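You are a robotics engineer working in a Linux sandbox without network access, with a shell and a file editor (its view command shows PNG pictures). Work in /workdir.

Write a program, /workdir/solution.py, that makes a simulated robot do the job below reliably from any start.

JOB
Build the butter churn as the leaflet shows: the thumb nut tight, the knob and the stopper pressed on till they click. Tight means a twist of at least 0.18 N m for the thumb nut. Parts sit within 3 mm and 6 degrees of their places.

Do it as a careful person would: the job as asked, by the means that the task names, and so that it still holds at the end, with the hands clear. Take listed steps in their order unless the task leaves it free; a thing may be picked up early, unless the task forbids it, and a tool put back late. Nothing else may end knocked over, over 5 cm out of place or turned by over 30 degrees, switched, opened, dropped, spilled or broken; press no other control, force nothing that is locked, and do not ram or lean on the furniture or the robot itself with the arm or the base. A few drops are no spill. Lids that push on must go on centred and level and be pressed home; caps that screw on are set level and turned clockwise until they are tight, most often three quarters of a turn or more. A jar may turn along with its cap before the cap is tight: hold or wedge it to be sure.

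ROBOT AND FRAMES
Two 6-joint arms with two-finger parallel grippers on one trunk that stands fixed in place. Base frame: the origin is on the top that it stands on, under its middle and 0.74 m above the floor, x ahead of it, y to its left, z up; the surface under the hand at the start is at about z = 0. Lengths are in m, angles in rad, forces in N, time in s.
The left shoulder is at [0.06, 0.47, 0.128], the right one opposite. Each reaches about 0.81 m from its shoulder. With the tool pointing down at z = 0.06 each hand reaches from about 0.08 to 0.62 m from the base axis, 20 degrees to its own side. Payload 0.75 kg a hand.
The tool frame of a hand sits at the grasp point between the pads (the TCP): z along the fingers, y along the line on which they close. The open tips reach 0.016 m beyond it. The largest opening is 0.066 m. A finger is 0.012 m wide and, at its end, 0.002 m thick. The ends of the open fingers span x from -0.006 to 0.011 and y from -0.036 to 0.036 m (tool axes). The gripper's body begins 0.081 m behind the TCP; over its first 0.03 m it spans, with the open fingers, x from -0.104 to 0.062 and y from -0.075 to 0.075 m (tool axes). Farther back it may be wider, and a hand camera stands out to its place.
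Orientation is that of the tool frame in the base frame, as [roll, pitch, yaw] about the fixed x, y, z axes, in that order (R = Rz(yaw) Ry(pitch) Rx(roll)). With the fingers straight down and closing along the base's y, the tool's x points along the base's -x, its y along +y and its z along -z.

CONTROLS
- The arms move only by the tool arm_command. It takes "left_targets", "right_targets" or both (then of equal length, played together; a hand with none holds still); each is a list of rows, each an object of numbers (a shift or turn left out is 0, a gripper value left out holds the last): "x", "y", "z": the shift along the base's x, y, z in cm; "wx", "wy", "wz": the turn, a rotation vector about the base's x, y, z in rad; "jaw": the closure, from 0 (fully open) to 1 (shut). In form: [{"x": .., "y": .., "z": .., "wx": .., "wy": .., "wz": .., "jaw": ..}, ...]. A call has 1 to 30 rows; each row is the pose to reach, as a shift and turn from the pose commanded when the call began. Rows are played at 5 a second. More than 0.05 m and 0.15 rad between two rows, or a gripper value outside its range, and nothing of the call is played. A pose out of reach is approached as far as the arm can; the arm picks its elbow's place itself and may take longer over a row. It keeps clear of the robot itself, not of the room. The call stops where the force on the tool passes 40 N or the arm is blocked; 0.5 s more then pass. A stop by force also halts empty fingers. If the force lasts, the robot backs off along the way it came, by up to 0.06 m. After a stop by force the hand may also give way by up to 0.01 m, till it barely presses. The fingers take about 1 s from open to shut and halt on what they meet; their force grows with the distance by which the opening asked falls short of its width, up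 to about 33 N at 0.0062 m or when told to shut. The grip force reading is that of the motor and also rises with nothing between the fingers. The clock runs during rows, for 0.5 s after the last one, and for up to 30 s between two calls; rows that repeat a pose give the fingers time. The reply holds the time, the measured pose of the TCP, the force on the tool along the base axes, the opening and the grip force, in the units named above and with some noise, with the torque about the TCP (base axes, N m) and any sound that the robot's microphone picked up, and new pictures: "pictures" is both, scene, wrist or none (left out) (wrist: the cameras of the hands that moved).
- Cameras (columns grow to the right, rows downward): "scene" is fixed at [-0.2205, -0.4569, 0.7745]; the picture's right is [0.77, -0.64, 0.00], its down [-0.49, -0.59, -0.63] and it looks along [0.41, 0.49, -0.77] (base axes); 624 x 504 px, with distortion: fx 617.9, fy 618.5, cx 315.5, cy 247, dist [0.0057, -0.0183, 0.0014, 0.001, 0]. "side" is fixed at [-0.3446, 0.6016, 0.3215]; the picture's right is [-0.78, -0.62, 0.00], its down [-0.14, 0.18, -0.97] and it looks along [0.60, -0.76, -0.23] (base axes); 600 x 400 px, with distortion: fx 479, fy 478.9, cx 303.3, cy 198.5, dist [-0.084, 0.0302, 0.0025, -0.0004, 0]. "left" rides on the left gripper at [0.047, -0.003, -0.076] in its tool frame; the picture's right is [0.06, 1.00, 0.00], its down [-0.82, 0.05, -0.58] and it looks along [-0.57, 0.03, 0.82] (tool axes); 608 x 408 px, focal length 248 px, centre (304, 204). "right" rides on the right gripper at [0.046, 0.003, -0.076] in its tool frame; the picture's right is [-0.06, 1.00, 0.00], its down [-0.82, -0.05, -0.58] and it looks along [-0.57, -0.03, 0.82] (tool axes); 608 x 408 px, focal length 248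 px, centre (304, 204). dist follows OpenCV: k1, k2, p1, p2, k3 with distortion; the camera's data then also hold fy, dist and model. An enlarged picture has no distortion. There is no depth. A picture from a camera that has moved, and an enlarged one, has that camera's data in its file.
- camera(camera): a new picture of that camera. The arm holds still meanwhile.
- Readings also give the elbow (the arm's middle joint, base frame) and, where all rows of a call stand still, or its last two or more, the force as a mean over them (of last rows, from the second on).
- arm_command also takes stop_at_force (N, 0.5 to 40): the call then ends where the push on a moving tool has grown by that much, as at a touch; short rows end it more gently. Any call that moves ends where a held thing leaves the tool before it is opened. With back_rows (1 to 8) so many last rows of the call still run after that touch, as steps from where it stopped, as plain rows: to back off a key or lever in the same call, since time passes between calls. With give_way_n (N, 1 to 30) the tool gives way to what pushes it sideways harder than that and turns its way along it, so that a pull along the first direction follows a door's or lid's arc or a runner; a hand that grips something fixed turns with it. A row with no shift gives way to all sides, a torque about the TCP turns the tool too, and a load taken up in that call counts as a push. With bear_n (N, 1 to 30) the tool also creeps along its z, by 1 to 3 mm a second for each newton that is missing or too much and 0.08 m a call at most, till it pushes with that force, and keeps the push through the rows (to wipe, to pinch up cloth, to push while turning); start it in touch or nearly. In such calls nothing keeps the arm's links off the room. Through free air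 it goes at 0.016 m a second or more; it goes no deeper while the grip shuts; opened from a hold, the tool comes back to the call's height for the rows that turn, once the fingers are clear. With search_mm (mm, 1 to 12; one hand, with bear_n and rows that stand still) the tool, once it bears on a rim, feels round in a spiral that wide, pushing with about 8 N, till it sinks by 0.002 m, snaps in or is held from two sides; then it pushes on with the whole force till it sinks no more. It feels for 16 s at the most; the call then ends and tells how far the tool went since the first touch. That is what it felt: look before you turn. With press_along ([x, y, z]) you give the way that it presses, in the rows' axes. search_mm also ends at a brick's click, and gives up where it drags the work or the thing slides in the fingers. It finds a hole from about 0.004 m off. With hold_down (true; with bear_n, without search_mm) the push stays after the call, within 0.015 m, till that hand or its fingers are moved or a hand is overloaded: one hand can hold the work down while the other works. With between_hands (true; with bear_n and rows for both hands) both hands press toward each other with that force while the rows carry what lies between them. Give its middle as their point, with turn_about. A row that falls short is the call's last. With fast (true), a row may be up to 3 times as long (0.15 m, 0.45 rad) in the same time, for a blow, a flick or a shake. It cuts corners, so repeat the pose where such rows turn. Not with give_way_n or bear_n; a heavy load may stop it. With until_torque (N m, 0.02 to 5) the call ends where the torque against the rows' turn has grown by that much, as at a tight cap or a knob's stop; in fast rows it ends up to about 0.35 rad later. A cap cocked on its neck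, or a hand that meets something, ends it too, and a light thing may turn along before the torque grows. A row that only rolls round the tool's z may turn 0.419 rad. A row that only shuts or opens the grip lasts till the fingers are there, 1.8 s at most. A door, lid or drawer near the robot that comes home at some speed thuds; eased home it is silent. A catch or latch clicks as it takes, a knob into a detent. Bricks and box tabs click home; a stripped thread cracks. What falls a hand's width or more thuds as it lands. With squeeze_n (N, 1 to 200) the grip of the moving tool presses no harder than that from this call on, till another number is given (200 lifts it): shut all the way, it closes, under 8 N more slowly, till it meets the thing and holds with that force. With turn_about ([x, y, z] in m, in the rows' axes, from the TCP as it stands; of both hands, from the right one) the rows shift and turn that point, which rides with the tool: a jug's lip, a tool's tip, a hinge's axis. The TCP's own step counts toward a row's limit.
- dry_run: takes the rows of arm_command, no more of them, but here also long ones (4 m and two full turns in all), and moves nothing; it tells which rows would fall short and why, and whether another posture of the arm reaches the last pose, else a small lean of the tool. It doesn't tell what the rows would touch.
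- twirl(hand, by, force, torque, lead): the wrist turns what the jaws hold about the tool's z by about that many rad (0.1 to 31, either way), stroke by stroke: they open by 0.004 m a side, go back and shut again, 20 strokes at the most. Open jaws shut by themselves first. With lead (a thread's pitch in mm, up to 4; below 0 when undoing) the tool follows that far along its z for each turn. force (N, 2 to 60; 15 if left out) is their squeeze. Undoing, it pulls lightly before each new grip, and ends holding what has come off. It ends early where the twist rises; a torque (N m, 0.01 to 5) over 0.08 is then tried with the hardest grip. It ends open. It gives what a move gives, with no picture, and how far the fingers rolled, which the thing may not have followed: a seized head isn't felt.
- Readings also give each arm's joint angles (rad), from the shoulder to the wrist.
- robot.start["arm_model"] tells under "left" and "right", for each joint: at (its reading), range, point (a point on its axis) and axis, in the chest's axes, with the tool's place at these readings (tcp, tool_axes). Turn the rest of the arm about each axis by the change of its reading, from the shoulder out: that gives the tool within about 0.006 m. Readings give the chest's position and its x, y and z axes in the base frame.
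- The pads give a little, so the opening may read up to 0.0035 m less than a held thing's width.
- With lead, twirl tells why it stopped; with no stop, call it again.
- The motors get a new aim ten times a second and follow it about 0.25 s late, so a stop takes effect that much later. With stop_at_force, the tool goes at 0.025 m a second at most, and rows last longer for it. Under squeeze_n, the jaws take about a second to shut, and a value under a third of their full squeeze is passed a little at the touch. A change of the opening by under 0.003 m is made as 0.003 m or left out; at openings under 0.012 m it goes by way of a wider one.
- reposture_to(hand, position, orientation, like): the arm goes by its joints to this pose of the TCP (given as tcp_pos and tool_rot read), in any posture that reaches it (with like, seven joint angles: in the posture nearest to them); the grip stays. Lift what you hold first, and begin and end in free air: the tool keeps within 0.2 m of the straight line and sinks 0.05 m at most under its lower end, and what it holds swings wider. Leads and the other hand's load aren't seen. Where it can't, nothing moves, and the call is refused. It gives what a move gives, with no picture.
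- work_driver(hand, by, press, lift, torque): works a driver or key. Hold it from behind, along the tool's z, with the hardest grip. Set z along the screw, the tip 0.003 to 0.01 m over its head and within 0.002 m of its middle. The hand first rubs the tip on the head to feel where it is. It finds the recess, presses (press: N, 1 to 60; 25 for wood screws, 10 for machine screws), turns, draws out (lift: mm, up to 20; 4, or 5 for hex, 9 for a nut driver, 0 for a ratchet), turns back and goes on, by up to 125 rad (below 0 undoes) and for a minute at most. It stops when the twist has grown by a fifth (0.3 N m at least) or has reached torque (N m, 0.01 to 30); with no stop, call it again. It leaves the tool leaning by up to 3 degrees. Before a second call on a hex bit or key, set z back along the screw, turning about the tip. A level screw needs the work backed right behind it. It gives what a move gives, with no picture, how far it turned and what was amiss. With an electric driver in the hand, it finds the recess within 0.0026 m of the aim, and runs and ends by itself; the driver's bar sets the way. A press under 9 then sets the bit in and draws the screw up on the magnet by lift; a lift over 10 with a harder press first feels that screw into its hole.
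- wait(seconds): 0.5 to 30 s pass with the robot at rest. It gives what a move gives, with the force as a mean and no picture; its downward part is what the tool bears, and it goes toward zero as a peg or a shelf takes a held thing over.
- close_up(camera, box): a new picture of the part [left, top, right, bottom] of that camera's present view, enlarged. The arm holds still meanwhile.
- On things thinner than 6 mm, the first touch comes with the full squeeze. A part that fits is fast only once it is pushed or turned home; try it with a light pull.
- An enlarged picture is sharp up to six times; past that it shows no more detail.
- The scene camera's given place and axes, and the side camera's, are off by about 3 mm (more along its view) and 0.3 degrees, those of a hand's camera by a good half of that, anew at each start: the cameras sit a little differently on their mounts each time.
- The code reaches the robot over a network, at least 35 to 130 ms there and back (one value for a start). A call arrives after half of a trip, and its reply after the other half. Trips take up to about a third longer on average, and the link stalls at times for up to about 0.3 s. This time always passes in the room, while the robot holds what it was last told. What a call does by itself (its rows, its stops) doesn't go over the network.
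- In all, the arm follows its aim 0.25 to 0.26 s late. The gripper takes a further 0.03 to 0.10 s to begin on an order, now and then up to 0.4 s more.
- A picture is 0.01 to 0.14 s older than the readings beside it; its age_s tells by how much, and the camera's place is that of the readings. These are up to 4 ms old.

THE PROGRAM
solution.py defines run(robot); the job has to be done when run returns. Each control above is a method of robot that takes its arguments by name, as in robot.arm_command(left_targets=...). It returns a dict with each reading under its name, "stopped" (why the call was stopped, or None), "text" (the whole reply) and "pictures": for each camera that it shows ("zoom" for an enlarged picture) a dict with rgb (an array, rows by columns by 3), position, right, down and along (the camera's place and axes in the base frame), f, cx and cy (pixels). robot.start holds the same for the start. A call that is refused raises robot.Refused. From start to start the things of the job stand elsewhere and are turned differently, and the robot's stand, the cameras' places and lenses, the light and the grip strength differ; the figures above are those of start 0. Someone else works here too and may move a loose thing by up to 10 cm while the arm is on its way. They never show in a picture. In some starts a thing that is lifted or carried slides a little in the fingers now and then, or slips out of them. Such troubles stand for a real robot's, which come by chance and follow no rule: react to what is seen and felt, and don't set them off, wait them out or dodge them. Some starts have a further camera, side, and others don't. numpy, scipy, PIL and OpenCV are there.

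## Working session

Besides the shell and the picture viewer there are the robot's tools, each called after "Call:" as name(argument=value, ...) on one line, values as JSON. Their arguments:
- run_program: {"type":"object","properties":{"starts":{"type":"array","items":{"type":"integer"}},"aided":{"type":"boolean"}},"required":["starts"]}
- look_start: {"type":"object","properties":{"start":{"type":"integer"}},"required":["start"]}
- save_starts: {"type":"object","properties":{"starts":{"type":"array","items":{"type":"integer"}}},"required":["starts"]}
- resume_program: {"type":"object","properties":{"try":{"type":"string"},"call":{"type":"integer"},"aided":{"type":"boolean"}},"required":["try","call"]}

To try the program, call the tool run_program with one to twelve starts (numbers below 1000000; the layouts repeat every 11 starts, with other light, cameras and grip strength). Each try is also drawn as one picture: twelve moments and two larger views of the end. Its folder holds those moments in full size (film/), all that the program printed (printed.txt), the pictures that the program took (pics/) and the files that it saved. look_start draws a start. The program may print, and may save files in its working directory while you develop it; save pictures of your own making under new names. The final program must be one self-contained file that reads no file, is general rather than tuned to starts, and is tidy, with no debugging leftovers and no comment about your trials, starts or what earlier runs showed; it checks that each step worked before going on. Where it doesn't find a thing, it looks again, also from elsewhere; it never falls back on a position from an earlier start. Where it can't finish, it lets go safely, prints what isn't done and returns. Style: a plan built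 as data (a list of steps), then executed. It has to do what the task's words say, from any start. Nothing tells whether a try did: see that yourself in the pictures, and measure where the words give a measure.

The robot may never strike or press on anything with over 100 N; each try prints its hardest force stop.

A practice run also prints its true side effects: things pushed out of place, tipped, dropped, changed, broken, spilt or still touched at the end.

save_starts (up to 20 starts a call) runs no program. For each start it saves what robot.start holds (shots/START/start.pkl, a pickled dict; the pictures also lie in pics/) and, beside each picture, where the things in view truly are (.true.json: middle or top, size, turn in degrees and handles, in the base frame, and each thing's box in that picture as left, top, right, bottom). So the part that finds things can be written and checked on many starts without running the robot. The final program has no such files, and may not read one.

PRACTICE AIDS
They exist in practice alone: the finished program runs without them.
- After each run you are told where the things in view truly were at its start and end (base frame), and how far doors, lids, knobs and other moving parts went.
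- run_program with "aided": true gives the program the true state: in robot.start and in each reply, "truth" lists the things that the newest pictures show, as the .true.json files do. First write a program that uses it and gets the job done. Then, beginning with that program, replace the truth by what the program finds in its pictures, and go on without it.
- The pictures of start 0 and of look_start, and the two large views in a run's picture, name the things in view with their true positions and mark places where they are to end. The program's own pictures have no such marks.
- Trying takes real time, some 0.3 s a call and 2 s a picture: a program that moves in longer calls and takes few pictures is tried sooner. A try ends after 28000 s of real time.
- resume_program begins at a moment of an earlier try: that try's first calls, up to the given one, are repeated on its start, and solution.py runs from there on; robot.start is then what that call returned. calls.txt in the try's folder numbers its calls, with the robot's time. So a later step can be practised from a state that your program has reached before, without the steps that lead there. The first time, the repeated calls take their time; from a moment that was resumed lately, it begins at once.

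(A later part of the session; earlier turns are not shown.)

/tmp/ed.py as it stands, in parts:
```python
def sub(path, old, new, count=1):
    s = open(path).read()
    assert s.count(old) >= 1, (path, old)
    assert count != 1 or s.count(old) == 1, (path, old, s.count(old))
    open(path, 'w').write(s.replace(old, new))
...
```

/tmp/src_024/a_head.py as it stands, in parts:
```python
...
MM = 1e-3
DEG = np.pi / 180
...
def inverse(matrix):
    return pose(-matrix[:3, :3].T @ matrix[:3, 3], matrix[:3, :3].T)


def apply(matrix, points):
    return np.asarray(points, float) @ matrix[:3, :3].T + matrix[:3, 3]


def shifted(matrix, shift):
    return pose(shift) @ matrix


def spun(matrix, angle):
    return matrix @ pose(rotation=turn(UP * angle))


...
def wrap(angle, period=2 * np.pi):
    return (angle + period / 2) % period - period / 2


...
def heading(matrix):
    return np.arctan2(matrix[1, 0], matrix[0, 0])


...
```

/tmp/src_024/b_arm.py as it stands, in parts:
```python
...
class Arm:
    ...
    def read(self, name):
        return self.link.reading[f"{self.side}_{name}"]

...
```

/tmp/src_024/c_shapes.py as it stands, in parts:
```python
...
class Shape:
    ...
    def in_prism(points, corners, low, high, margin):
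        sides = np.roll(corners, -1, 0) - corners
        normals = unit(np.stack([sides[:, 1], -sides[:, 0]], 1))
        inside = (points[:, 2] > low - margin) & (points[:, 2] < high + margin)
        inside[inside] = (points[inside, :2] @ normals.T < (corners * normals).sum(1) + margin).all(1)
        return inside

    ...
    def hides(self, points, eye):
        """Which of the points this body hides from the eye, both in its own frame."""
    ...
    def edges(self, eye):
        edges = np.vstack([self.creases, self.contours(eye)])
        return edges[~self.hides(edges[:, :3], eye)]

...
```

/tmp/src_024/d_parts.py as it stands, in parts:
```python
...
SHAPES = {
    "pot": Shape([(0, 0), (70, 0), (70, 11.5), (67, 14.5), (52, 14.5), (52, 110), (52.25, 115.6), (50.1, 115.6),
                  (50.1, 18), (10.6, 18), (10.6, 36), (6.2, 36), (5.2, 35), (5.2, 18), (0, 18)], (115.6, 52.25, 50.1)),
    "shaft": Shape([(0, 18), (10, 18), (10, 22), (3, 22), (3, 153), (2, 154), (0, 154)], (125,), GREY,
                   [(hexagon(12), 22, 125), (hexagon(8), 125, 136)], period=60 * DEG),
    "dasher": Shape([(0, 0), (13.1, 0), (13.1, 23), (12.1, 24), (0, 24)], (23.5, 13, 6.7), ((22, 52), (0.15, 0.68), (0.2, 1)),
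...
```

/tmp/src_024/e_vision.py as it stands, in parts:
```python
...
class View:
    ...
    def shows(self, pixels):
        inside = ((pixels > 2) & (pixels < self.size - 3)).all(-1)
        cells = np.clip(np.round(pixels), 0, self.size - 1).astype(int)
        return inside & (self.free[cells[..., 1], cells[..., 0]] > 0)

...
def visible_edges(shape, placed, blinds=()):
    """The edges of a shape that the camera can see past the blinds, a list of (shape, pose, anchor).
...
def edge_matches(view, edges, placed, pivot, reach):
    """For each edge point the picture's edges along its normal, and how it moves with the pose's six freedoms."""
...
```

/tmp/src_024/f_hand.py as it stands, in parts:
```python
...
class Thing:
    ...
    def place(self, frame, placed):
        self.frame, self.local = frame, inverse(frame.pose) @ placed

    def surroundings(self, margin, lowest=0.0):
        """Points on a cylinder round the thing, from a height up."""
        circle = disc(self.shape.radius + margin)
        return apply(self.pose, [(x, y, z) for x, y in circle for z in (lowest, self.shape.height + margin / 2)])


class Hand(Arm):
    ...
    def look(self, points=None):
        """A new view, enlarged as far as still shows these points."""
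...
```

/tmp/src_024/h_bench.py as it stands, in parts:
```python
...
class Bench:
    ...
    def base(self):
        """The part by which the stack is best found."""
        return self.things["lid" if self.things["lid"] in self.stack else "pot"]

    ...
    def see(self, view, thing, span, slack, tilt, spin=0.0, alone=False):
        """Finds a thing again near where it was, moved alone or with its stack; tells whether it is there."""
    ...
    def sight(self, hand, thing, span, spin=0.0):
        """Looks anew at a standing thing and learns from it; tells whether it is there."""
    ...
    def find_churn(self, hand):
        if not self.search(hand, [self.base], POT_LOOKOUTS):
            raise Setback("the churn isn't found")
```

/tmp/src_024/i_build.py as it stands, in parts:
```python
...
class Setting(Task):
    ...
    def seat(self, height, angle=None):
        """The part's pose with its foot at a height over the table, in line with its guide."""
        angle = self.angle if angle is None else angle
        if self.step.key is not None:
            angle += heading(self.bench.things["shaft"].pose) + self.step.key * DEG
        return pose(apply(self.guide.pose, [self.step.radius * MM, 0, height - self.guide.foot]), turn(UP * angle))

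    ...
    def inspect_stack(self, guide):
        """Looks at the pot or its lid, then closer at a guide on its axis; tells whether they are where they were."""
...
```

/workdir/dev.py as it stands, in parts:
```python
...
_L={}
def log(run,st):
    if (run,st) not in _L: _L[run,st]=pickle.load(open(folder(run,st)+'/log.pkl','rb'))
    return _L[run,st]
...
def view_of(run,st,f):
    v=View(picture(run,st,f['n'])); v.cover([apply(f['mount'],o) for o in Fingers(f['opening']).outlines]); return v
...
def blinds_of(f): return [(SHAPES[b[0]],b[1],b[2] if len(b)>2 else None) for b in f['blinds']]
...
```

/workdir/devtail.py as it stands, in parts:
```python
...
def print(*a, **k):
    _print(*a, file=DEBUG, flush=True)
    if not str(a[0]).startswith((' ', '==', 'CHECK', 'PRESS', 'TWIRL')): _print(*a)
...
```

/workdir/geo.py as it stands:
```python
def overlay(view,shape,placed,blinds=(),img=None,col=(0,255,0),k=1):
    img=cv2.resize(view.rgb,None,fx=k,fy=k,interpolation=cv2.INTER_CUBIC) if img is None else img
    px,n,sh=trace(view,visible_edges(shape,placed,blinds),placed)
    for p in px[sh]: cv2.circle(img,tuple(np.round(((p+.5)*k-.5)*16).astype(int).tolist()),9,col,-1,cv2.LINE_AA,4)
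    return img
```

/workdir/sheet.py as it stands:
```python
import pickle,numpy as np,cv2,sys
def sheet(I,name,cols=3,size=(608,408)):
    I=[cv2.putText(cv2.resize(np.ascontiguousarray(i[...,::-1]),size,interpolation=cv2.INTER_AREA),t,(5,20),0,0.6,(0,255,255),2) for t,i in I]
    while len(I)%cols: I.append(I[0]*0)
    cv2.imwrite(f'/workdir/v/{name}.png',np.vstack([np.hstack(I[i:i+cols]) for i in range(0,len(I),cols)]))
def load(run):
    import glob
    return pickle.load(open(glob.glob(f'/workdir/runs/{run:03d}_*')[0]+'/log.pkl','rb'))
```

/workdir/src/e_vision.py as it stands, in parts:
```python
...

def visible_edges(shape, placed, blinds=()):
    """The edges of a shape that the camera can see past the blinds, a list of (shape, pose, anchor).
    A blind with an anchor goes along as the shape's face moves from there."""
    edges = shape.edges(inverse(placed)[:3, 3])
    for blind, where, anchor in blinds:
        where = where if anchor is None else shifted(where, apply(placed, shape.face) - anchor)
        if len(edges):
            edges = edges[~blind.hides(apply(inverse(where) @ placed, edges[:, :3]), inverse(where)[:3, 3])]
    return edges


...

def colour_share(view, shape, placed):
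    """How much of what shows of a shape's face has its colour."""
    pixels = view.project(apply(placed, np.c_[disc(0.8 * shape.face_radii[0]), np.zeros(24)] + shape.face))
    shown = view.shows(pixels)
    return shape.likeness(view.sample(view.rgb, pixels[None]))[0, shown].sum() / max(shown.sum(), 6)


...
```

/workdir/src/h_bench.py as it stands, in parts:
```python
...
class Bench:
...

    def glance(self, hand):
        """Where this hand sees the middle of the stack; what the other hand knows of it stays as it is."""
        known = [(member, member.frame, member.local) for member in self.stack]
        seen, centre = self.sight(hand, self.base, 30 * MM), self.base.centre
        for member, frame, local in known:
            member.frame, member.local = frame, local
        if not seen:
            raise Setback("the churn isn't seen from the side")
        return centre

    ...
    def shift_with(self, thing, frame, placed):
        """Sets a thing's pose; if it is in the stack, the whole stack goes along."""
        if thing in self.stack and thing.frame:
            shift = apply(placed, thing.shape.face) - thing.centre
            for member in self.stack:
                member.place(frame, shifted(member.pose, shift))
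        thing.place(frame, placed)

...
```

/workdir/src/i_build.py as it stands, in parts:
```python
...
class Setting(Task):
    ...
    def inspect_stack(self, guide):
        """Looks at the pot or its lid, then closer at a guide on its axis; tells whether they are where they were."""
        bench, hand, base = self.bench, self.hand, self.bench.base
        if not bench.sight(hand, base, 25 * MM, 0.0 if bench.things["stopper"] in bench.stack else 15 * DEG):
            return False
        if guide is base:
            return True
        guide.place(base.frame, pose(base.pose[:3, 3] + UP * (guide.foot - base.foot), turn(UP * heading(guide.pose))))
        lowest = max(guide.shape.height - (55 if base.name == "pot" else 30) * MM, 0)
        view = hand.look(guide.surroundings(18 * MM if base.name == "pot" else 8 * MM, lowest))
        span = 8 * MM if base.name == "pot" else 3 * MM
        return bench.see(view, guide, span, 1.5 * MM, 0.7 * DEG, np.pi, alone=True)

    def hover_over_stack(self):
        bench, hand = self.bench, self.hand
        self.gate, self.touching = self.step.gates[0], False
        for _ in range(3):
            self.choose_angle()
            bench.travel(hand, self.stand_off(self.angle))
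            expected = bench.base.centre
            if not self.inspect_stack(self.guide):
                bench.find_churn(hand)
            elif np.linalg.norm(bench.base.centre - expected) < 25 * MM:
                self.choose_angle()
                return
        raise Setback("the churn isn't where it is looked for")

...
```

```bash
cd /workdir && cat src/f_hand.py dev.py; cat show.py
```

```text
# ---------------------------------------------------------------- hands and things

OFFSET_DOUBT = np.array([0.7, 0.7, 0.7, 3.0, 2.0, 3.0]) * DEG
FINGER_BALLS = np.array([(3, 1, 11, 6), (1, 4, -6, 11), (-2, 9, -30, 19), (-4, 12, -60, 25)]) * MM
BODY_BALLS = np.array([(0, 50, -98, 27), (0, -50, -98, 27), (0, 0, -110, 35), (44, 0, -90, 22), (-50, 0, -103, 24),
                       (-84, 0, -103, 24), (0, 0, -155, 42), (0, 0, -200, 45)]) * MM


class Snapshot:
    """A hand camera's frame at a past moment; it follows what is learnt about the joints' offsets."""

    def __init__(self, hand):
        self.hand, self.joints = hand, hand.joints

    @property
    def pose(self):
        return self.hand.chain.forward(self.joints + self.hand.offsets) @ inverse(self.hand.mount)


class Thing:
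    """A part, known in the frame of the snapshot that showed it or of the hand that holds it.
    foot is the height at which it stands, stay the number of times it has moved, hinge a point about which it can lean."""

    def __init__(self, name, foot):
        self.name, self.shape, self.foot = name, SHAPES[name.split()[-1]], foot
        self.frame = self.local = self.hinge = None
        self.stay = 0

    @property
    def pose(self):
        placed = self.frame.pose @ self.local
        return placed if isinstance(self.frame, Hand) or self.hinge is not None else upright(placed, self.shape.face)

    @property
    def centre(self):
        return apply(self.pose, self.shape.face)

    @property
    def is_level(self):
        """Whether the rim of its foot, as last seen, is all at one height."""
        radii, heights = self.shape.outline.T
        return np.linalg.norm((self.frame.pose @ self.local)[:2, 2]) * radii[heights == heights.min()].max() < 2.4 * MM

    def place(self, frame, placed):
        self.frame, self.local = frame, inverse(frame.pose) @ placed

    def surroundings(self, margin, lowest=0.0):
        """Points on a cylinder round the thing, from a height up."""
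        circle = disc(self.shape.radius + margin)
        return apply(self.pose, [(x, y, z) for x, y in circle for z in (lowest, self.shape.height + margin / 2)])


class Hand(Arm):
    """An arm with its gripper and camera. mount is the tool's pose in the camera's frame."""

    def __init__(self, link, side):
        super().__init__(link, side)
        view = View(link.robot.start["pictures"][side])
        self.given_mount = inverse(view.given) @ self.pose
        self.mount = refine(view, Fingers(self.opening), self.given_mount, [2 * MM] * 3 + [0.004] * 3, 16).pose
        self.focal, self.size = view.focal[0], view.size
        self.sightings = []
        self.held = None

    def box_round(self, points):
        points = apply(self.mount @ inverse(self.pose), points)
        pixels = np.clip(points[:, :2] / np.maximum(points[:, 2:], 1e-3) * self.focal + self.size / 2, 0, self.size)
        size = self.size * np.clip((np.ptp(pixels, axis=0) / self.size).max(), 1 / 6, 1)
        corner = np.clip((pixels.min(0) + pixels.max(0) - size) / 2, 0, self.size - size)
        return [int(value) for value in np.r_[corner, corner + size]]

    def look(self, points=None):
        """A new view, enlarged as far as still shows these points."""
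        box = None if points is None else self.box_round(points)
        if box is None or box[2] - box[0] > 0.85 * self.size[0]:
            view = View(self.link.call("camera", camera=self.side)["pictures"][self.side])
        else:
            view = View(self.link.call("close_up", camera=self.side, box=box)["pictures"]["zoom"])
        joints = self.chain.solve(view.given @ self.given_mount, self.joints)
        self.joints = self.joints if joints is None else joints
        view.frame = Snapshot(self)
        view.cover([apply(self.mount, outline) for outline in Fingers(self.opening).outlines])
        return view

    def note(self, thing):
        """Learns from a thing that was just seen standing at its height."""
        self.sightings.append((thing.frame.joints, thing.local, thing.shape, thing.foot, (thing.name, thing.stay)))
        del self.sightings[:-60]
        self.calibrate()

    def calibrate(self):
        """Finds the joint offsets with which the sightings stand upright, at their heights and each in one place."""
        stays = sorted({sighting[-1] for sighting in self.sightings})
        places = np.zeros((len(stays), 2))
        for outlier in (np.inf, 10, 4, 3):
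            stiffness = np.r_[OFFSET_DOUBT ** -2, np.full(places.size, 1e-3)]
            normal, pull = np.diag(stiffness), stiffness * np.r_[self.offsets, np.zeros(places.size)]
            for joints, local, shape, foot, stay in self.sightings:
                index = stays.index(stay)
                tool, jacobian = self.chain.forward(joints + self.offsets, True)
                camera = tool @ inverse(self.mount)
                point, axis = apply(camera @ local, shape.face), (camera @ local)[:3, 2]
                slopes = np.zeros((5, len(pull)))
                slopes[:3, :6] = jacobian[:3] + np.cross(jacobian[3:].T, point - tool[:3, 3]).T
                slopes[3:, :6] = np.cross(jacobian[3:].T, axis).T[:2]
                slopes[:2, 6 + 2 * index:8 + 2 * index] = -np.eye(2)
                ray, distance = unit(point - camera[:3, 3]), np.linalg.norm(point - camera[:3, 3])
                blur = (0.1 * MM + 0.0007 * distance) / max([*shape.face_radii, 6 * MM])
                weights = np.eye(5) / (2 * blur + 0.2 * DEG)
                weights[:3, :3] = ((np.eye(3) - np.outer(ray, ray)) / (0.7 * MM + 0.003 * distance)
                                   + np.outer(ray, ray) / (0.8 * MM + (blur + 0.003) * distance))
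                error = weights @ np.r_[point - np.r_[places[index], foot + shape.face[2]], axis[:2]]
                slopes = weights @ slopes
                trust = 1 / (1 + error @ error / outlier ** 2)
                normal += trust * slopes.T @ slopes
                pull += trust * slopes.T @ error
            step = np.linalg.solve(normal, -pull)
            self.offsets = self.offsets + step[:6]
            places += step[6:].reshape(-1, 2)

    def balls(self, joints=None, opening=None):
        """Centres and radii of balls that fill the hand, its forearm and what it holds."""
        joints = (self.joints if joints is None else joints) + self.offsets
        finger = FINGER_BALLS + [0, (self.opening if opening is None else opening) / 2, 0, 0]
        balls = np.vstack([finger, finger * [1, -1, 1, 1], BODY_BALLS])
        if self.held:
            creases = self.held.shape.creases
            points = apply(self.held.local, np.vstack([creases[::len(creases) // 40, :3], np.zeros(3)]))
            balls = np.vstack([balls, np.c_[points, np.full(len(points), 2 * MM)]])
        balls[:, :3] = apply(self.chain.forward(joints), balls[:, :3])
        forearm = np.linspace(self.chain.joint_point(joints, 2), self.chain.joint_point(joints, 4), 7)
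        return np.vstack([balls, np.c_[forearm, np.full(7, 35 * MM)]])
import pickle,glob,time,sys,json,os
for f in sorted(glob.glob('/workdir/src/*.py'))+['/workdir/geo.py']: exec(compile(open(f).read(),f,'exec'))
from sheet import sheet
np.set_printoptions(suppress=True,linewidth=200,precision=3)
I4=np.eye(4)
def folder(run,st): return f'/workdir/runs/{run:03d}_start{st}'
_L={}
def log(run,st):
    if (run,st) not in _L: _L[run,st]=pickle.load(open(folder(run,st)+'/log.pkl','rb'))
    return _L[run,st]
def picture(run,st,n,cam=None):
    files=sorted([f for f in glob.glob(folder(run,st)+'/pics/*.png') if '/000_' not in f],key=lambda f:int(f.split('/')[-1].split('_')[0]))
    f=files[[e['n'] for e in log(run,st)['log'] if e['name'] in('camera','close_up')].index(n)]
    return dict(json.load(open(f[:-3]+'json')),rgb=cv2.imread(f)[...,::-1].copy())
def view_of(run,st,f):
    v=View(picture(run,st,f['n'])); v.cover([apply(f['mount'],o) for o in Fingers(f['opening']).outlines]); return v
def shape_of(f): return SHAPES[f['name'].split()[-1]]
def blinds_of(f): return [(SHAPES[b[0]],b[1],b[2] if len(b)>2 else None) for b in f['blinds']]
def shown(run,st,n,k=1,draw=True):
    fs={f['name']:f for f in log(run,st)['fits'] if f['n']==n and f['count']}; img=None
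    for f,col in zip(fs.values(),((0,255,0),(255,0,255),(0,255,255))):
        if draw: img=overlay(view_of(run,st,f),shape_of(f),f['pose'],blinds_of(f),img,col,k)
    return (f'{st}#{n} '+' '.join(f"{a[:7]} {f['score']:.2f}" for a,f in fs.items()), picture(run,st,n)['rgb'] if img is None else img)
# show.py run start:n[r] ...   (r = raw)
exec(open('/workdir/dev.py').read())
run=int(sys.argv[1]); I=[]
for a in sys.argv[2:]:
    st,ns=a.split(':')
    for n in ns.split(','): I.append(shown(run,int(st),int(n.rstrip('r')),draw=not n.endswith('r')))
sheet(I,'a',2 if len(I)<=6 else 3)
```

```bash
cd /workdir && python3 show.py 24 604:291,313,364,368 && python3 - <<'E'
exec(open('/workdir/dev.py').read())
L=log(24,604)
for f in L['fits']:
    if f['name']=='lid' and f['n'] in (288,291,313,330,364):
        W=f['cam']@f['pose']; G=f['cam']@f['guess']
        print(f['n'],f['side'],round(heading(G)/DEG),round(heading(W)/DEG),[t['yaw'] for t in f['truth']],f['args'])
E
```

```text
288 left 16 16 [17.0] (0.0015, 0.0015, 0.012217304763960306, 0.05235987755982989)
291 left 15 16 [17.0] (0.008, 0.006, 0.05235987755982989, 0.17453292519943295)
313 right 16 40 [17.0] (0.025, 0.008, 0.03490658503988659, 0.2617993877991494)
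313 right 40 40 [17.0] (0.002, 0.008, 0.05235987755982989, 0.10471975511965978)
330 right 40 40 [17.0] (0.0035, 0.001, 0.008726646259971648, 0.0)
364 left 40 38 [17.0] (0.025, 0.008, 0.03490658503988659, 0.2617993877991494)
364 left 38 38 [17.0] (0.002, 0.008, 0.05235987755982989, 0.10471975511965978)
```

View /workdir/v/a.png

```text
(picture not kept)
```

```bash
cd /workdir && cat src/c_shapes.py | sed -n 1,122p; cat /tmp/ed.py
```

```text
# ---------------------------------------------------------------- shapes (in mm, foot at z = 0)

def hexagon(across_flats, first=30):
    angles = (np.arange(6) * 60 + first) * DEG
    return np.stack([np.cos(angles), np.sin(angles)], 1) * across_flats / np.sqrt(3)


def bar(start, end, width, angle=0.0):
    corners = np.array([[start, -width / 2], [end, -width / 2], [end, width / 2], [start, width / 2]])
    return corners @ turn(UP * angle)[:2, :2].T


def disc(radius, x=0.0, y=0.0):
    angles = np.arange(24) * 15 * DEG
    return np.stack([x + radius * np.cos(angles), y + radius * np.sin(angles)], 1)


class Shape:
    """A turned body, given by its outline in (radius, height), with upright prisms added and cut out.
    face holds the height and the radii of the circles by which it is best picked out from above; colour its
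    ranges of hue, saturation and value; period the angle after which it repeats, if it isn't round."""

    GRID = 0.1 * MM

    def __init__(self, outline, face, colour=None, prisms=(), holes=(), period=None):
        self.outline = np.array(outline, float) * MM
        self.prisms = [(np.array(p) * MM, low * MM, high * MM) for p, low, high in prisms]
        self.holes = [(np.array(p) * MM, low * MM, high * MM) for p, low, high in holes]
        self.face, self.face_radii = UP * face[0] * MM, np.array(face[1:]) * MM
        self.colour, self.period = colour, period
        self.height = max([self.outline[:, 1].max()] + [high for _, _, high in self.prisms])
        self.radius = max([self.outline[:, 0].max()] + [np.linalg.norm(p, axis=1).max() for p, _, _ in self.prisms])
        section = np.zeros((int(self.height / self.GRID) + 8, int(self.radius / self.GRID) + 8), np.uint8)
        cv2.fillPoly(section, [np.round(self.outline / self.GRID + [0, 3]).astype(np.int32)], 1)
        self.section = cv2.erode(section, np.ones((5, 5), np.uint8)).astype(bool)
        self.spacing = float(np.clip(self.radius / 22, 0.5 * MM, 2 * MM))
        self.creases = self.find_creases()

    @staticmethod
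    def stroke(start, end, spacing):
        count = max(1, round(np.linalg.norm(end - start) / spacing))
        shares = (np.arange(count)[:, None] + 0.5) / count
        return np.hstack([start + shares * (end - start), np.tile(unit(end - start), (count, 1))])

    def find_creases(self):
        """Points and directions along all the sharp edges."""
        runs = unit(np.roll(self.outline, -1, 0) - self.outline)
        edges = []
        for (radius, z), out, back in zip(self.outline, runs, np.roll(runs, 1, 0)):
            if radius > 0 and back[0] * out[1] - back[1] * out[0] > np.sin(10 * DEG):
                angles = np.linspace(0, 2 * np.pi, max(48, int(2 * np.pi * radius / self.spacing)), endpoint=False)
                c, s = np.cos(angles), np.sin(angles)
                edges.append(np.stack([radius * c, radius * s, z + 0 * c, -s, c, 0 * c], 1))
        for corners, low, high in self.prisms + self.holes:
            for a, b in zip(corners, np.roll(corners, -1, 0)):
                edges += [self.stroke(np.r_[a, z], np.r_[b, z], min(self.spacing, 0.7 * MM)) for z in (low, high)]
                if len(corners) <= 6:
                    edges.append(self.stroke(np.r_[a, low], np.r_[a, high], max(self.spacing, (high - low) / 30)))
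        edges = np.vstack(edges)
        return edges[~self.contains(edges[:, :3])]

    def contours(self, eye):
        """Points and directions along the lines where the turned body curves out of sight."""
        edges = [np.zeros((0, 6))]
        for a, b in zip(self.outline, np.roll(self.outline, -1, 0)):
            outward, upward = unit(np.array([b[1] - a[1], a[0] - b[0]]))
            if outward < 0.3:
                continue
            cosine = (outward * a[0] - upward * (eye[2] - a[1])) / (outward * np.hypot(*eye[:2]) + 1e-12)
            if abs(cosine) < 1:
                for angle in np.arctan2(eye[1], eye[0]) + np.array([-1, 1]) * np.arccos(cosine):
                    ends = [np.array([r * np.cos(angle), r * np.sin(angle), z]) for r, z in (a, b)]
                    edges.append(self.stroke(*ends, self.spacing / max(0.3, np.hypot(*unit(eye)[:2]))))
        return np.vstack(edges)

    @staticmethod
    def in_prism(points, corners, low, high, margin):
        sides = np.roll(corners, -1, 0) - corners
        normals = unit(np.stack([sides[:, 1], -sides[:, 0]], 1))
        inside = (points[:, 2] > low - margin) & (points[:, 2] < high + margin)
        inside[inside] = (points[inside, :2] @ normals.T < (corners * normals).sum(1) + margin).all(1)
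        return inside

    def contains(self, points):
        radii = np.hypot(points[:, 0], points[:, 1])
        near = (radii < self.radius) & (points[:, 2] > 0) & (points[:, 2] < self.height)
        points = points[near]
        inside = self.section[(points[:, 2] / self.GRID + 3.5).astype(int), (radii[near] / self.GRID + 0.5).astype(int)]
        for prism in self.prisms:
            inside |= self.in_prism(points, *prism, -0.15 * MM)
        for hole in self.holes:
            inside &= ~self.in_prism(points, *hole, 0.15 * MM)
        near[near] = inside
        return near

    def hides(self, points, eye):
        """Which of the points this body hides from the eye, both in its own frame."""
        rays = unit(eye - points)
        rise = np.where(np.abs(rays[:, 2]) < 0.05, 0.05, rays[:, 2])
        ends = np.sort((np.array([0, self.height]) - points[:, 2:]) / rise[:, None], 1)
        closest = -(points[:, :2] * rays[:, :2]).sum(1) / ((rays[:, :2] ** 2).sum(1) + 1e-9)
        chord = self.radius / (np.hypot(rays[:, 0], rays[:, 1]) + 1e-9)
        first = np.maximum(np.maximum(ends[:, 0], closest - chord), 0)
        last = np.maximum(np.minimum(ends[:, 1], closest + chord), first)
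        depths = first[:, None] + (last - first)[:, None] * np.linspace(0.02, 1, 70) ** 1.6
        probes = points[:, None] + depths[..., None] * rays[:, None]
        return self.contains(probes.reshape(-1, 3)).reshape(len(points), -1).any(1)

    def edges(self, eye):
        edges = np.vstack([self.creases, self.contours(eye)])
        return edges[~self.hides(edges[:, :3], eye)]

    def likeness(self, rgb):
        """Which of these colours could be this body's."""
        hue, saturation, value = np.moveaxis(cv2.cvtColor(np.float32(rgb) / 255, cv2.COLOR_RGB2HSV), -1, 0)
        if self.colour is None:
            return np.ones_like(hue)
        (first, last), (palest, fullest), (darkest, brightest) = self.colour
        return np.float32(((hue - first) % 360 <= last - first) & (saturation >= palest) & (saturation <= fullest)
                          & (value >= darkest) & (value <= brightest))
def sub(path, old, new, count=1):
    s = open(path).read()
    assert s.count(old) >= 1, (path, old)
    assert count != 1 or s.count(old) == 1, (path, old, s.count(old))
    open(path, 'w').write(s.replace(old, new))
H, B, P, A, F, V, D = ['/workdir/src/' + n + '.py' for n in ('h_bench', 'i_build', 'g_plan', 'b_arm', 'f_hand', 'e_vision', 'd_parts')]
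```

```bash
cd /workdir && ls runs | sed 's/_start.*//' | sort | uniq -c | tail -8; df -h . | tail -1; cat tq4.py
```

```text
      1 017
      1 018
     12 019
     12 020
     12 021
     12 022
     12 023
     12 024
/dev/vda        252G  7.0G   75G   9% /
exec(open('dev.py').read())
import re
for run in map(int,sys.argv[1:]):
  for d in sorted(glob.glob(f'runs/{run:03d}_start*')):
    st=int(d.split('start')[1]); L=[e for e in log(run,st)['log'] if e['step']=='nut']
    last=None; out=[]; tot=0
    for i,e in enumerate(L):
        r=e['r']; kw=e['kw']
        T={t['name']:t for t in r.get('truth',[])} if e['name'] in('camera','close_up') else {}
        if 'thumb nut' in T and 'red crank' in T: last=T
        if e['name']=='arm_command' and 'until_torque' in kw and last and len(kw['right_targets'])<16 and r['left_tcp_pos'][1]<.06:
            nxt=next((U for f in L[i+1:] if f['name'] in('camera','close_up') for U in [{t['name']:t for t in f['r'].get('truth',[])}] if 'thumb nut' in U and 'red crank' in U),None)
            if not nxt: continue
            dp=np.round((np.array(nxt['thumb nut']['centre'])-last['thumb nut']['centre'])[:2]*1e3).astype(int)
            dn=(nxt['thumb nut']['yaw']-last['thumb nut']['yaw']-60)%360-300; dc=(nxt['red crank']['yaw']-last['red crank']['yaw']+180)%360-180
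            s=r.get('stopped') or ''; rel=(nxt['thumb nut']['yaw']-nxt['red crank']['yaw'])%360
            out.append(f"{'T' if 'torque' in s else 'X' if s else ''}{dn-dc:.0f}@{rel:.0f} t{r['right_wrist_torque'][2]:.2f} y{dp[1]} w{r['right_grip_width']*1e3:.1f}")
            gf=r['right_grip_force']
    print(st,gf,' | '.join(out[:7]))
```

```bash
cd /workdir && cat > hole.py <<'E'
exec(open('/workdir/dev.py').read())
def support(view, shape, edges, placed, blinds):
    eye = inverse(placed)[:3,3]
    e = edges[~shape.hides(edges[:, :3], eye)]
    for blind, where, _ in blinds:
        if len(e): e = e[~blind.hides(apply(inverse(where) @ placed, e[:, :3]), inverse(where)[:3, 3])]
    if len(e)==0: return 0
    m = edge_matches(view, e, placed, shape.face, 3)
    return 0 if m is None else (m[1].max(1) - 0.3).sum()
def support2(view, shape, placed, blinds):
    m = edge_matches(view, visible_edges(shape, placed, blinds), placed, shape.face, 3)
    return 0 if m is None else (m[1].max(1) - 0.3).sum()
sh=SHAPES['lid']; r=np.hypot(*sh.creases[:,:2].T); hole=sh.creases[(r>.024)&(r<.045)]
print(len(hole),len(sh.creases))
for run in map(int,sys.argv[1:]):
  for d in sorted(glob.glob(f'runs/{run:03d}_start*')):
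    st=int(d.split('start')[1])
    fs=[f for f in log(run,st)['fits'] if f['name']=='lid' and f['step']=='stopper' and abs(f['args'][0]-.002)<1e-6 and f['truth']]
    for f in fs[:1]:
        v=view_of(run,st,f); bl=blinds_of(f); A=np.arange(0,360,3)*DEG
        W=f['cam']@f['pose']; e0=wrap(heading(W)-f['truth'][0]['yaw']*DEG)
        t=time.time(); s=np.array([support(v,sh,hole,spun(f['pose'],a),bl) for a in A]); t1=time.time()-t
        i=s.argmax(); far=np.abs(wrap(A-A[i]))>12*DEG
        print(run,st,f['n'],f"was {e0/DEG:.0f} now {wrap(e0+A[i])/DEG:.0f} best {s[i]:.0f} next {s[far].max():.0f} t {t1:.2f}")
    _L.clear()
E
python3 hole.py 24 23 22 21 20 2>&1 | awk '{printf "%s | ", $0; if (NR%2==0) print ""}'
```

```text
144 1209 | 24 600 364 was -0 now -0 best 87 next -6 t 0.49 | 
24 601 317 was 0 now 0 best 79 next -6 t 0.45 | 24 602 391 was -0 now -0 best 75 next 0 t 0.47 | 
24 603 345 was 1 now 1 best 63 next 0 t 0.44 | 24 604 364 was 21 now -0 best 74 next 0 t 0.46 | 
24 605 351 was 2 now 2 best 54 next -5 t 0.52 | 24 606 350 was 0 now 0 best 80 next -4 t 0.52 | 
24 607 311 was -0 now -0 best 65 next 0 t 0.49 | 24 608 338 was -0 now -0 best 75 next 0 t 0.46 | 
24 609 333 was -1 now -1 best 69 next -3 t 0.46 | 24 610 313 was -0 now -0 best 82 next -6 t 0.46 | 
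24 611 330 was 0 now 0 best 73 next 0 t 0.43 | 23 500 350 was 0 now 0 best 94 next -8 t 0.46 | 
23 501 341 was 0 now 0 best 80 next -3 t 0.47 | 23 502 340 was 1 now 1 best 88 next -7 t 0.50 | 
23 503 330 was -1 now -1 best 64 next 0 t 0.48 | 23 504 313 was 0 now 0 best 56 next 0 t 0.53 | 
23 505 322 was -1 now -1 best 55 next -1 t 0.48 | 23 506 372 was 1 now 1 best 72 next 8 t 0.62 | 
23 507 313 was 0 now 0 best 77 next 3 t 0.53 | 23 508 305 was -1 now -1 best 57 next 0 t 0.59 | 
23 509 360 was -0 now -0 best 73 next 0 t 0.54 | 23 510 333 was -2 now -2 best 56 next -1 t 0.54 | 
23 511 383 was -0 now -0 best 72 next -8 t 0.55 | 22 400 364 was -0 now -0 best 63 next -2 t 0.55 | 
22 401 366 was 1 now 1 best 71 next -9 t 0.59 | 22 402 371 was -0 now -0 best 81 next -7 t 0.57 | 
22 403 345 was 1 now 1 best 80 next -0 t 0.55 | 22 404 320 was -1 now -1 best 67 next 0 t 0.53 | 
22 405 332 was 0 now 0 best 60 next 0 t 0.52 | 22 406 354 was -1 now -1 best 66 next -1 t 0.54 | 
22 407 332 was 0 now 0 best 73 next -0 t 0.57 | 22 408 351 was -0 now -0 best 56 next 0 t 0.57 | 
22 409 335 was -1 now -1 best 79 next 0 t 0.55 | 22 410 360 was -0 now -0 best 65 next 0 t 0.49 | 
22 411 333 was 0 now 0 best 52 next -10 t 0.58 | 21 300 352 was -1 now -1 best 53 next 0 t 0.54 | 
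21 302 318 was 1 now 1 best 95 next -8 t 0.60 | 21 304 375 was 1 now 1 best 69 next -5 t 0.54 | 
21 305 343 was -1 now -1 best 75 next 0 t 0.48 | 21 306 334 was -1 now -1 best 69 next 0 t 0.49 | 
21 307 345 was -1 now -1 best 60 next 0 t 0.53 | 21 308 336 was 0 now 0 best 58 next -5 t 0.61 | 
21 310 309 was -2 now -2 best 68 next 0 t 0.52 | 21 311 357 was -0 now -0 best 66 next 0 t 0.55 | 
20 200 306 was -1 now -1 best 72 next 1 t 0.61 | 20 201 419 was -1 now -1 best 55 next 0 t 0.56 | 
20 202 313 was -0 now -0 best 64 next -6 t 0.61 | 20 203 482 was 0 now 0 best 96 next -5 t 0.58 | 
20 204 353 was 1 now 1 best 81 next 1 t 0.57 | 20 205 341 was 0 now 0 best 92 next -9 t 0.65 | 
20 206 321 was -1 now -1 best 46 next 0 t 0.51 | 20 207 364 was -1 now -1 best 61 next 0 t 0.58 | 
20 208 391 was -1 now -1 best 61 next 0 t 0.54 | 20 209 355 was 2 now 2 best 55 next -2 t 0.58 | 
20 210 335 was -1 now -1 best 82 next 0 t 0.53 | 20 211 419 was -1 now -1 best 72 next 0 t 0.53 | 
```

```bash
cd /workdir && python3 - <<'E'
exec(open('/tmp/ed.py').read())
sub(V,'''def visible_edges(shape, placed, blinds=()):
    """The edges of a shape that the camera can see past the blinds, a list of (shape, pose, anchor).
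    A blind with an anchor goes along as the shape's face moves from there."""
    edges = shape.edges(inverse(placed)[:3, 3])
''','''def visible_edges(shape, placed, blinds=(), edges=None):
    """The edges of a shape, or those given, that the camera can see past the blinds, a list of (shape, pose, anchor).
    A blind with an anchor goes along as the shape's face moves from there."""
    edges = shape.edges(inverse(placed)[:3, 3]) if edges is None else edges
''')
sub(V,'''def colour_share(view, shape, placed):''','''def hole_support(view, shape, placed, blinds):
    """How many points of the rims of a shape's hole the picture bears out, beyond those that it would by chance."""
    rims = shape.creases[shape.in_prism(shape.creases[:, :3], *shape.holes[0], 0.15 * MM)]
    rims = visible_edges(shape, placed, [*blinds, (shape, placed, None)], rims)
    matches = edge_matches(view, rims, placed, shape.face, 3) if len(rims) else None
    return 0.0 if matches is None else (matches[1].max(1) - 0.3).sum()


def colour_share(view, shape, placed):''')
sub(H,'''    def glance(self, hand):''','''    def find_hole(self, hand, thing):
        """Finds which way the hole in a thing of the stack lies; tells whether it shows."""
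        view = hand.look(thing.surroundings(10 * MM, thing.shape.face[2]))
        seen, blinds = inverse(view.frame.pose) @ thing.frame.pose @ thing.local, self.blinds(view, thing, alone=True)
        support, angle = max((hole_support(view, thing.shape, spun(seen, angle), blinds), angle) for angle in np.arange(0, 360, 2) * DEG)
        thing.local = spun(thing.local, angle)
        return support > 20 and self.see(view, thing, 2 * MM, 8 * MM, 3 * DEG, 4 * DEG, alone=True)

    def glance(self, hand):''')
sub(H,'''        """Sets a thing's pose; if it is in the stack, the whole stack goes along."""
        if thing in self.stack and thing.frame:
            shift = apply(placed, thing.shape.face) - thing.centre
            for member in self.stack:
                member.place(frame, shifted(member.pose, shift))
''','''        """Sets a thing's pose; if it is in the stack, the whole stack goes along, and its base keeps its heading."""
        if thing in self.stack and thing.frame:
            shift = apply(placed, thing.shape.face) - thing.centre
            for member in self.stack:
                member.place(frame, shifted(member.pose, shift))
            if thing is self.base:
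                placed = spun(placed, heading(thing.pose) - heading(placed))
''')
sub(B,'''        if not bench.sight(hand, base, 25 * MM, 0.0 if bench.things["stopper"] in bench.stack else 15 * DEG):
            return False
        if guide is base:
            return True
''','''        if not bench.sight(hand, base, 25 * MM):
            return False
        if guide is base:
            return not (self.step.radius and hand.held) or bench.find_hole(hand, base)
''')
sub(B,'''            expected = bench.base.centre
            if not self.inspect_stack(self.guide):
                bench.find_churn(hand)
            elif np.linalg.norm(bench.base.centre - expected) < 25 * MM:
''','''            expected = self.seat(0.0)
            if not self.inspect_stack(self.guide):
                bench.find_churn(hand)
            elif np.linalg.norm((self.seat(0.0) - expected)[:2, 3]) < 25 * MM:
''')
E
grep -n "def spun" -A4 src/a_head.py; grep -n "def upright" -A8 src/a_head.py; grep -n "def heading" -A3 src/a_head.py; python3 tq4.py 24 | cut -c1-260
```

```text
44:def spun(matrix, angle):
45-    return matrix @ pose(rotation=turn(UP * angle))
46-
47-
48-def unit(vector):
66:def upright(matrix, pivot):
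67-    """The same pose, tipped about one of its points till its z axis is vertical."""
68-    return pose(apply(matrix, pivot), swing(matrix[:3, 2], UP) @ matrix[:3, :3]) @ pose(-pivot)
69-
70-
71-def tipped(matrix, pivot, point, shift):
72-    """The same pose, tipped about one of its points so that another goes by a shift."""
73-    lever = matrix[:3, :3] @ (point - pivot)
74-    return pose(apply(matrix, pivot), swing(lever, lever + shift) @ matrix[:3, :3]) @ pose(-pivot)
62:def heading(matrix):
63-    return np.arctan2(matrix[1, 0], matrix[0, 0])
64-
65-
600 32.9 -69@69 t0.09 y2 w28.3 | -68@1 t0.14 y2 w28.3 | -53@308 t0.29 y1 w28.3 | -9@299 t0.26 y0 w28.3
601 33.0 -69@62 t0.03 y2 w28.3 | -71@351 t0.14 y0 w29.0 | -65@287 t0.24 y1 w28.8 | -21@266 t0.33 y0 w28.3
602 28.6 -69@74 t0.02 y1 w29.1 | -72@2 t0.13 y0 w28.2 | -58@304 t0.24 y0 w28.2 | -35@270 t0.29 y0 w29.1
603 30.5 -68@66 t-0.01 y2 w28.5 | -66@0 t0.05 y1 w28.1 | -56@304 t0.25 y0 w28.1 | -37@267 t0.30 y0 w28.5
604 30.5 
605 33.2 -70@66 t0.06 y1 w28.2 | -68@359 t0.08 y0 w28.8 | -68@291 t0.27 y0 w29.0 | -21@271 t0.33 y-1 w28.2
606 33.4 -71@65 t0.06 y0 w28.1 | -69@357 t0.09 y0 w28.9 | -66@291 t0.22 y0 w28.9 | -31@260 t0.37 y1 w28.1
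607 32.9 -71@66 t0.06 y2 w28.1 | -67@359 t0.08 y0 w28.1 | -54@305 t0.25 y0 w28.1 | -36@269 t0.35 y1 w28.5
608 34.0 -27@296 t0.07 y1 w28.3 | -70@246 t0.13 y2 w28.3 | -60@186 t0.28 y1 w28.3 | -11@176 t0.26 y0 w28.3
609 28.1 -70@335 t0.01 y0 w28.2 | -66@269 t0.10 y0 w28.4 | -53@216 t0.22 y0 w28.4 | -45@171 t0.32 y0 w28.4
610 32.7 -70@67 t0.02 y2 w28.3 | -71@357 t0.12 y2 w28.7 | -67@290 t0.23 y-1 w29.0 | -32@258 t0.30 y1 w28.3
611 32.1 -69@69 t0.05 y1 w28.1 | -66@3 t0.11 y-1 w28.8 | -60@303 t0.18 y0 w28.8 | -42@261 t0.40 y2 w28.4
```

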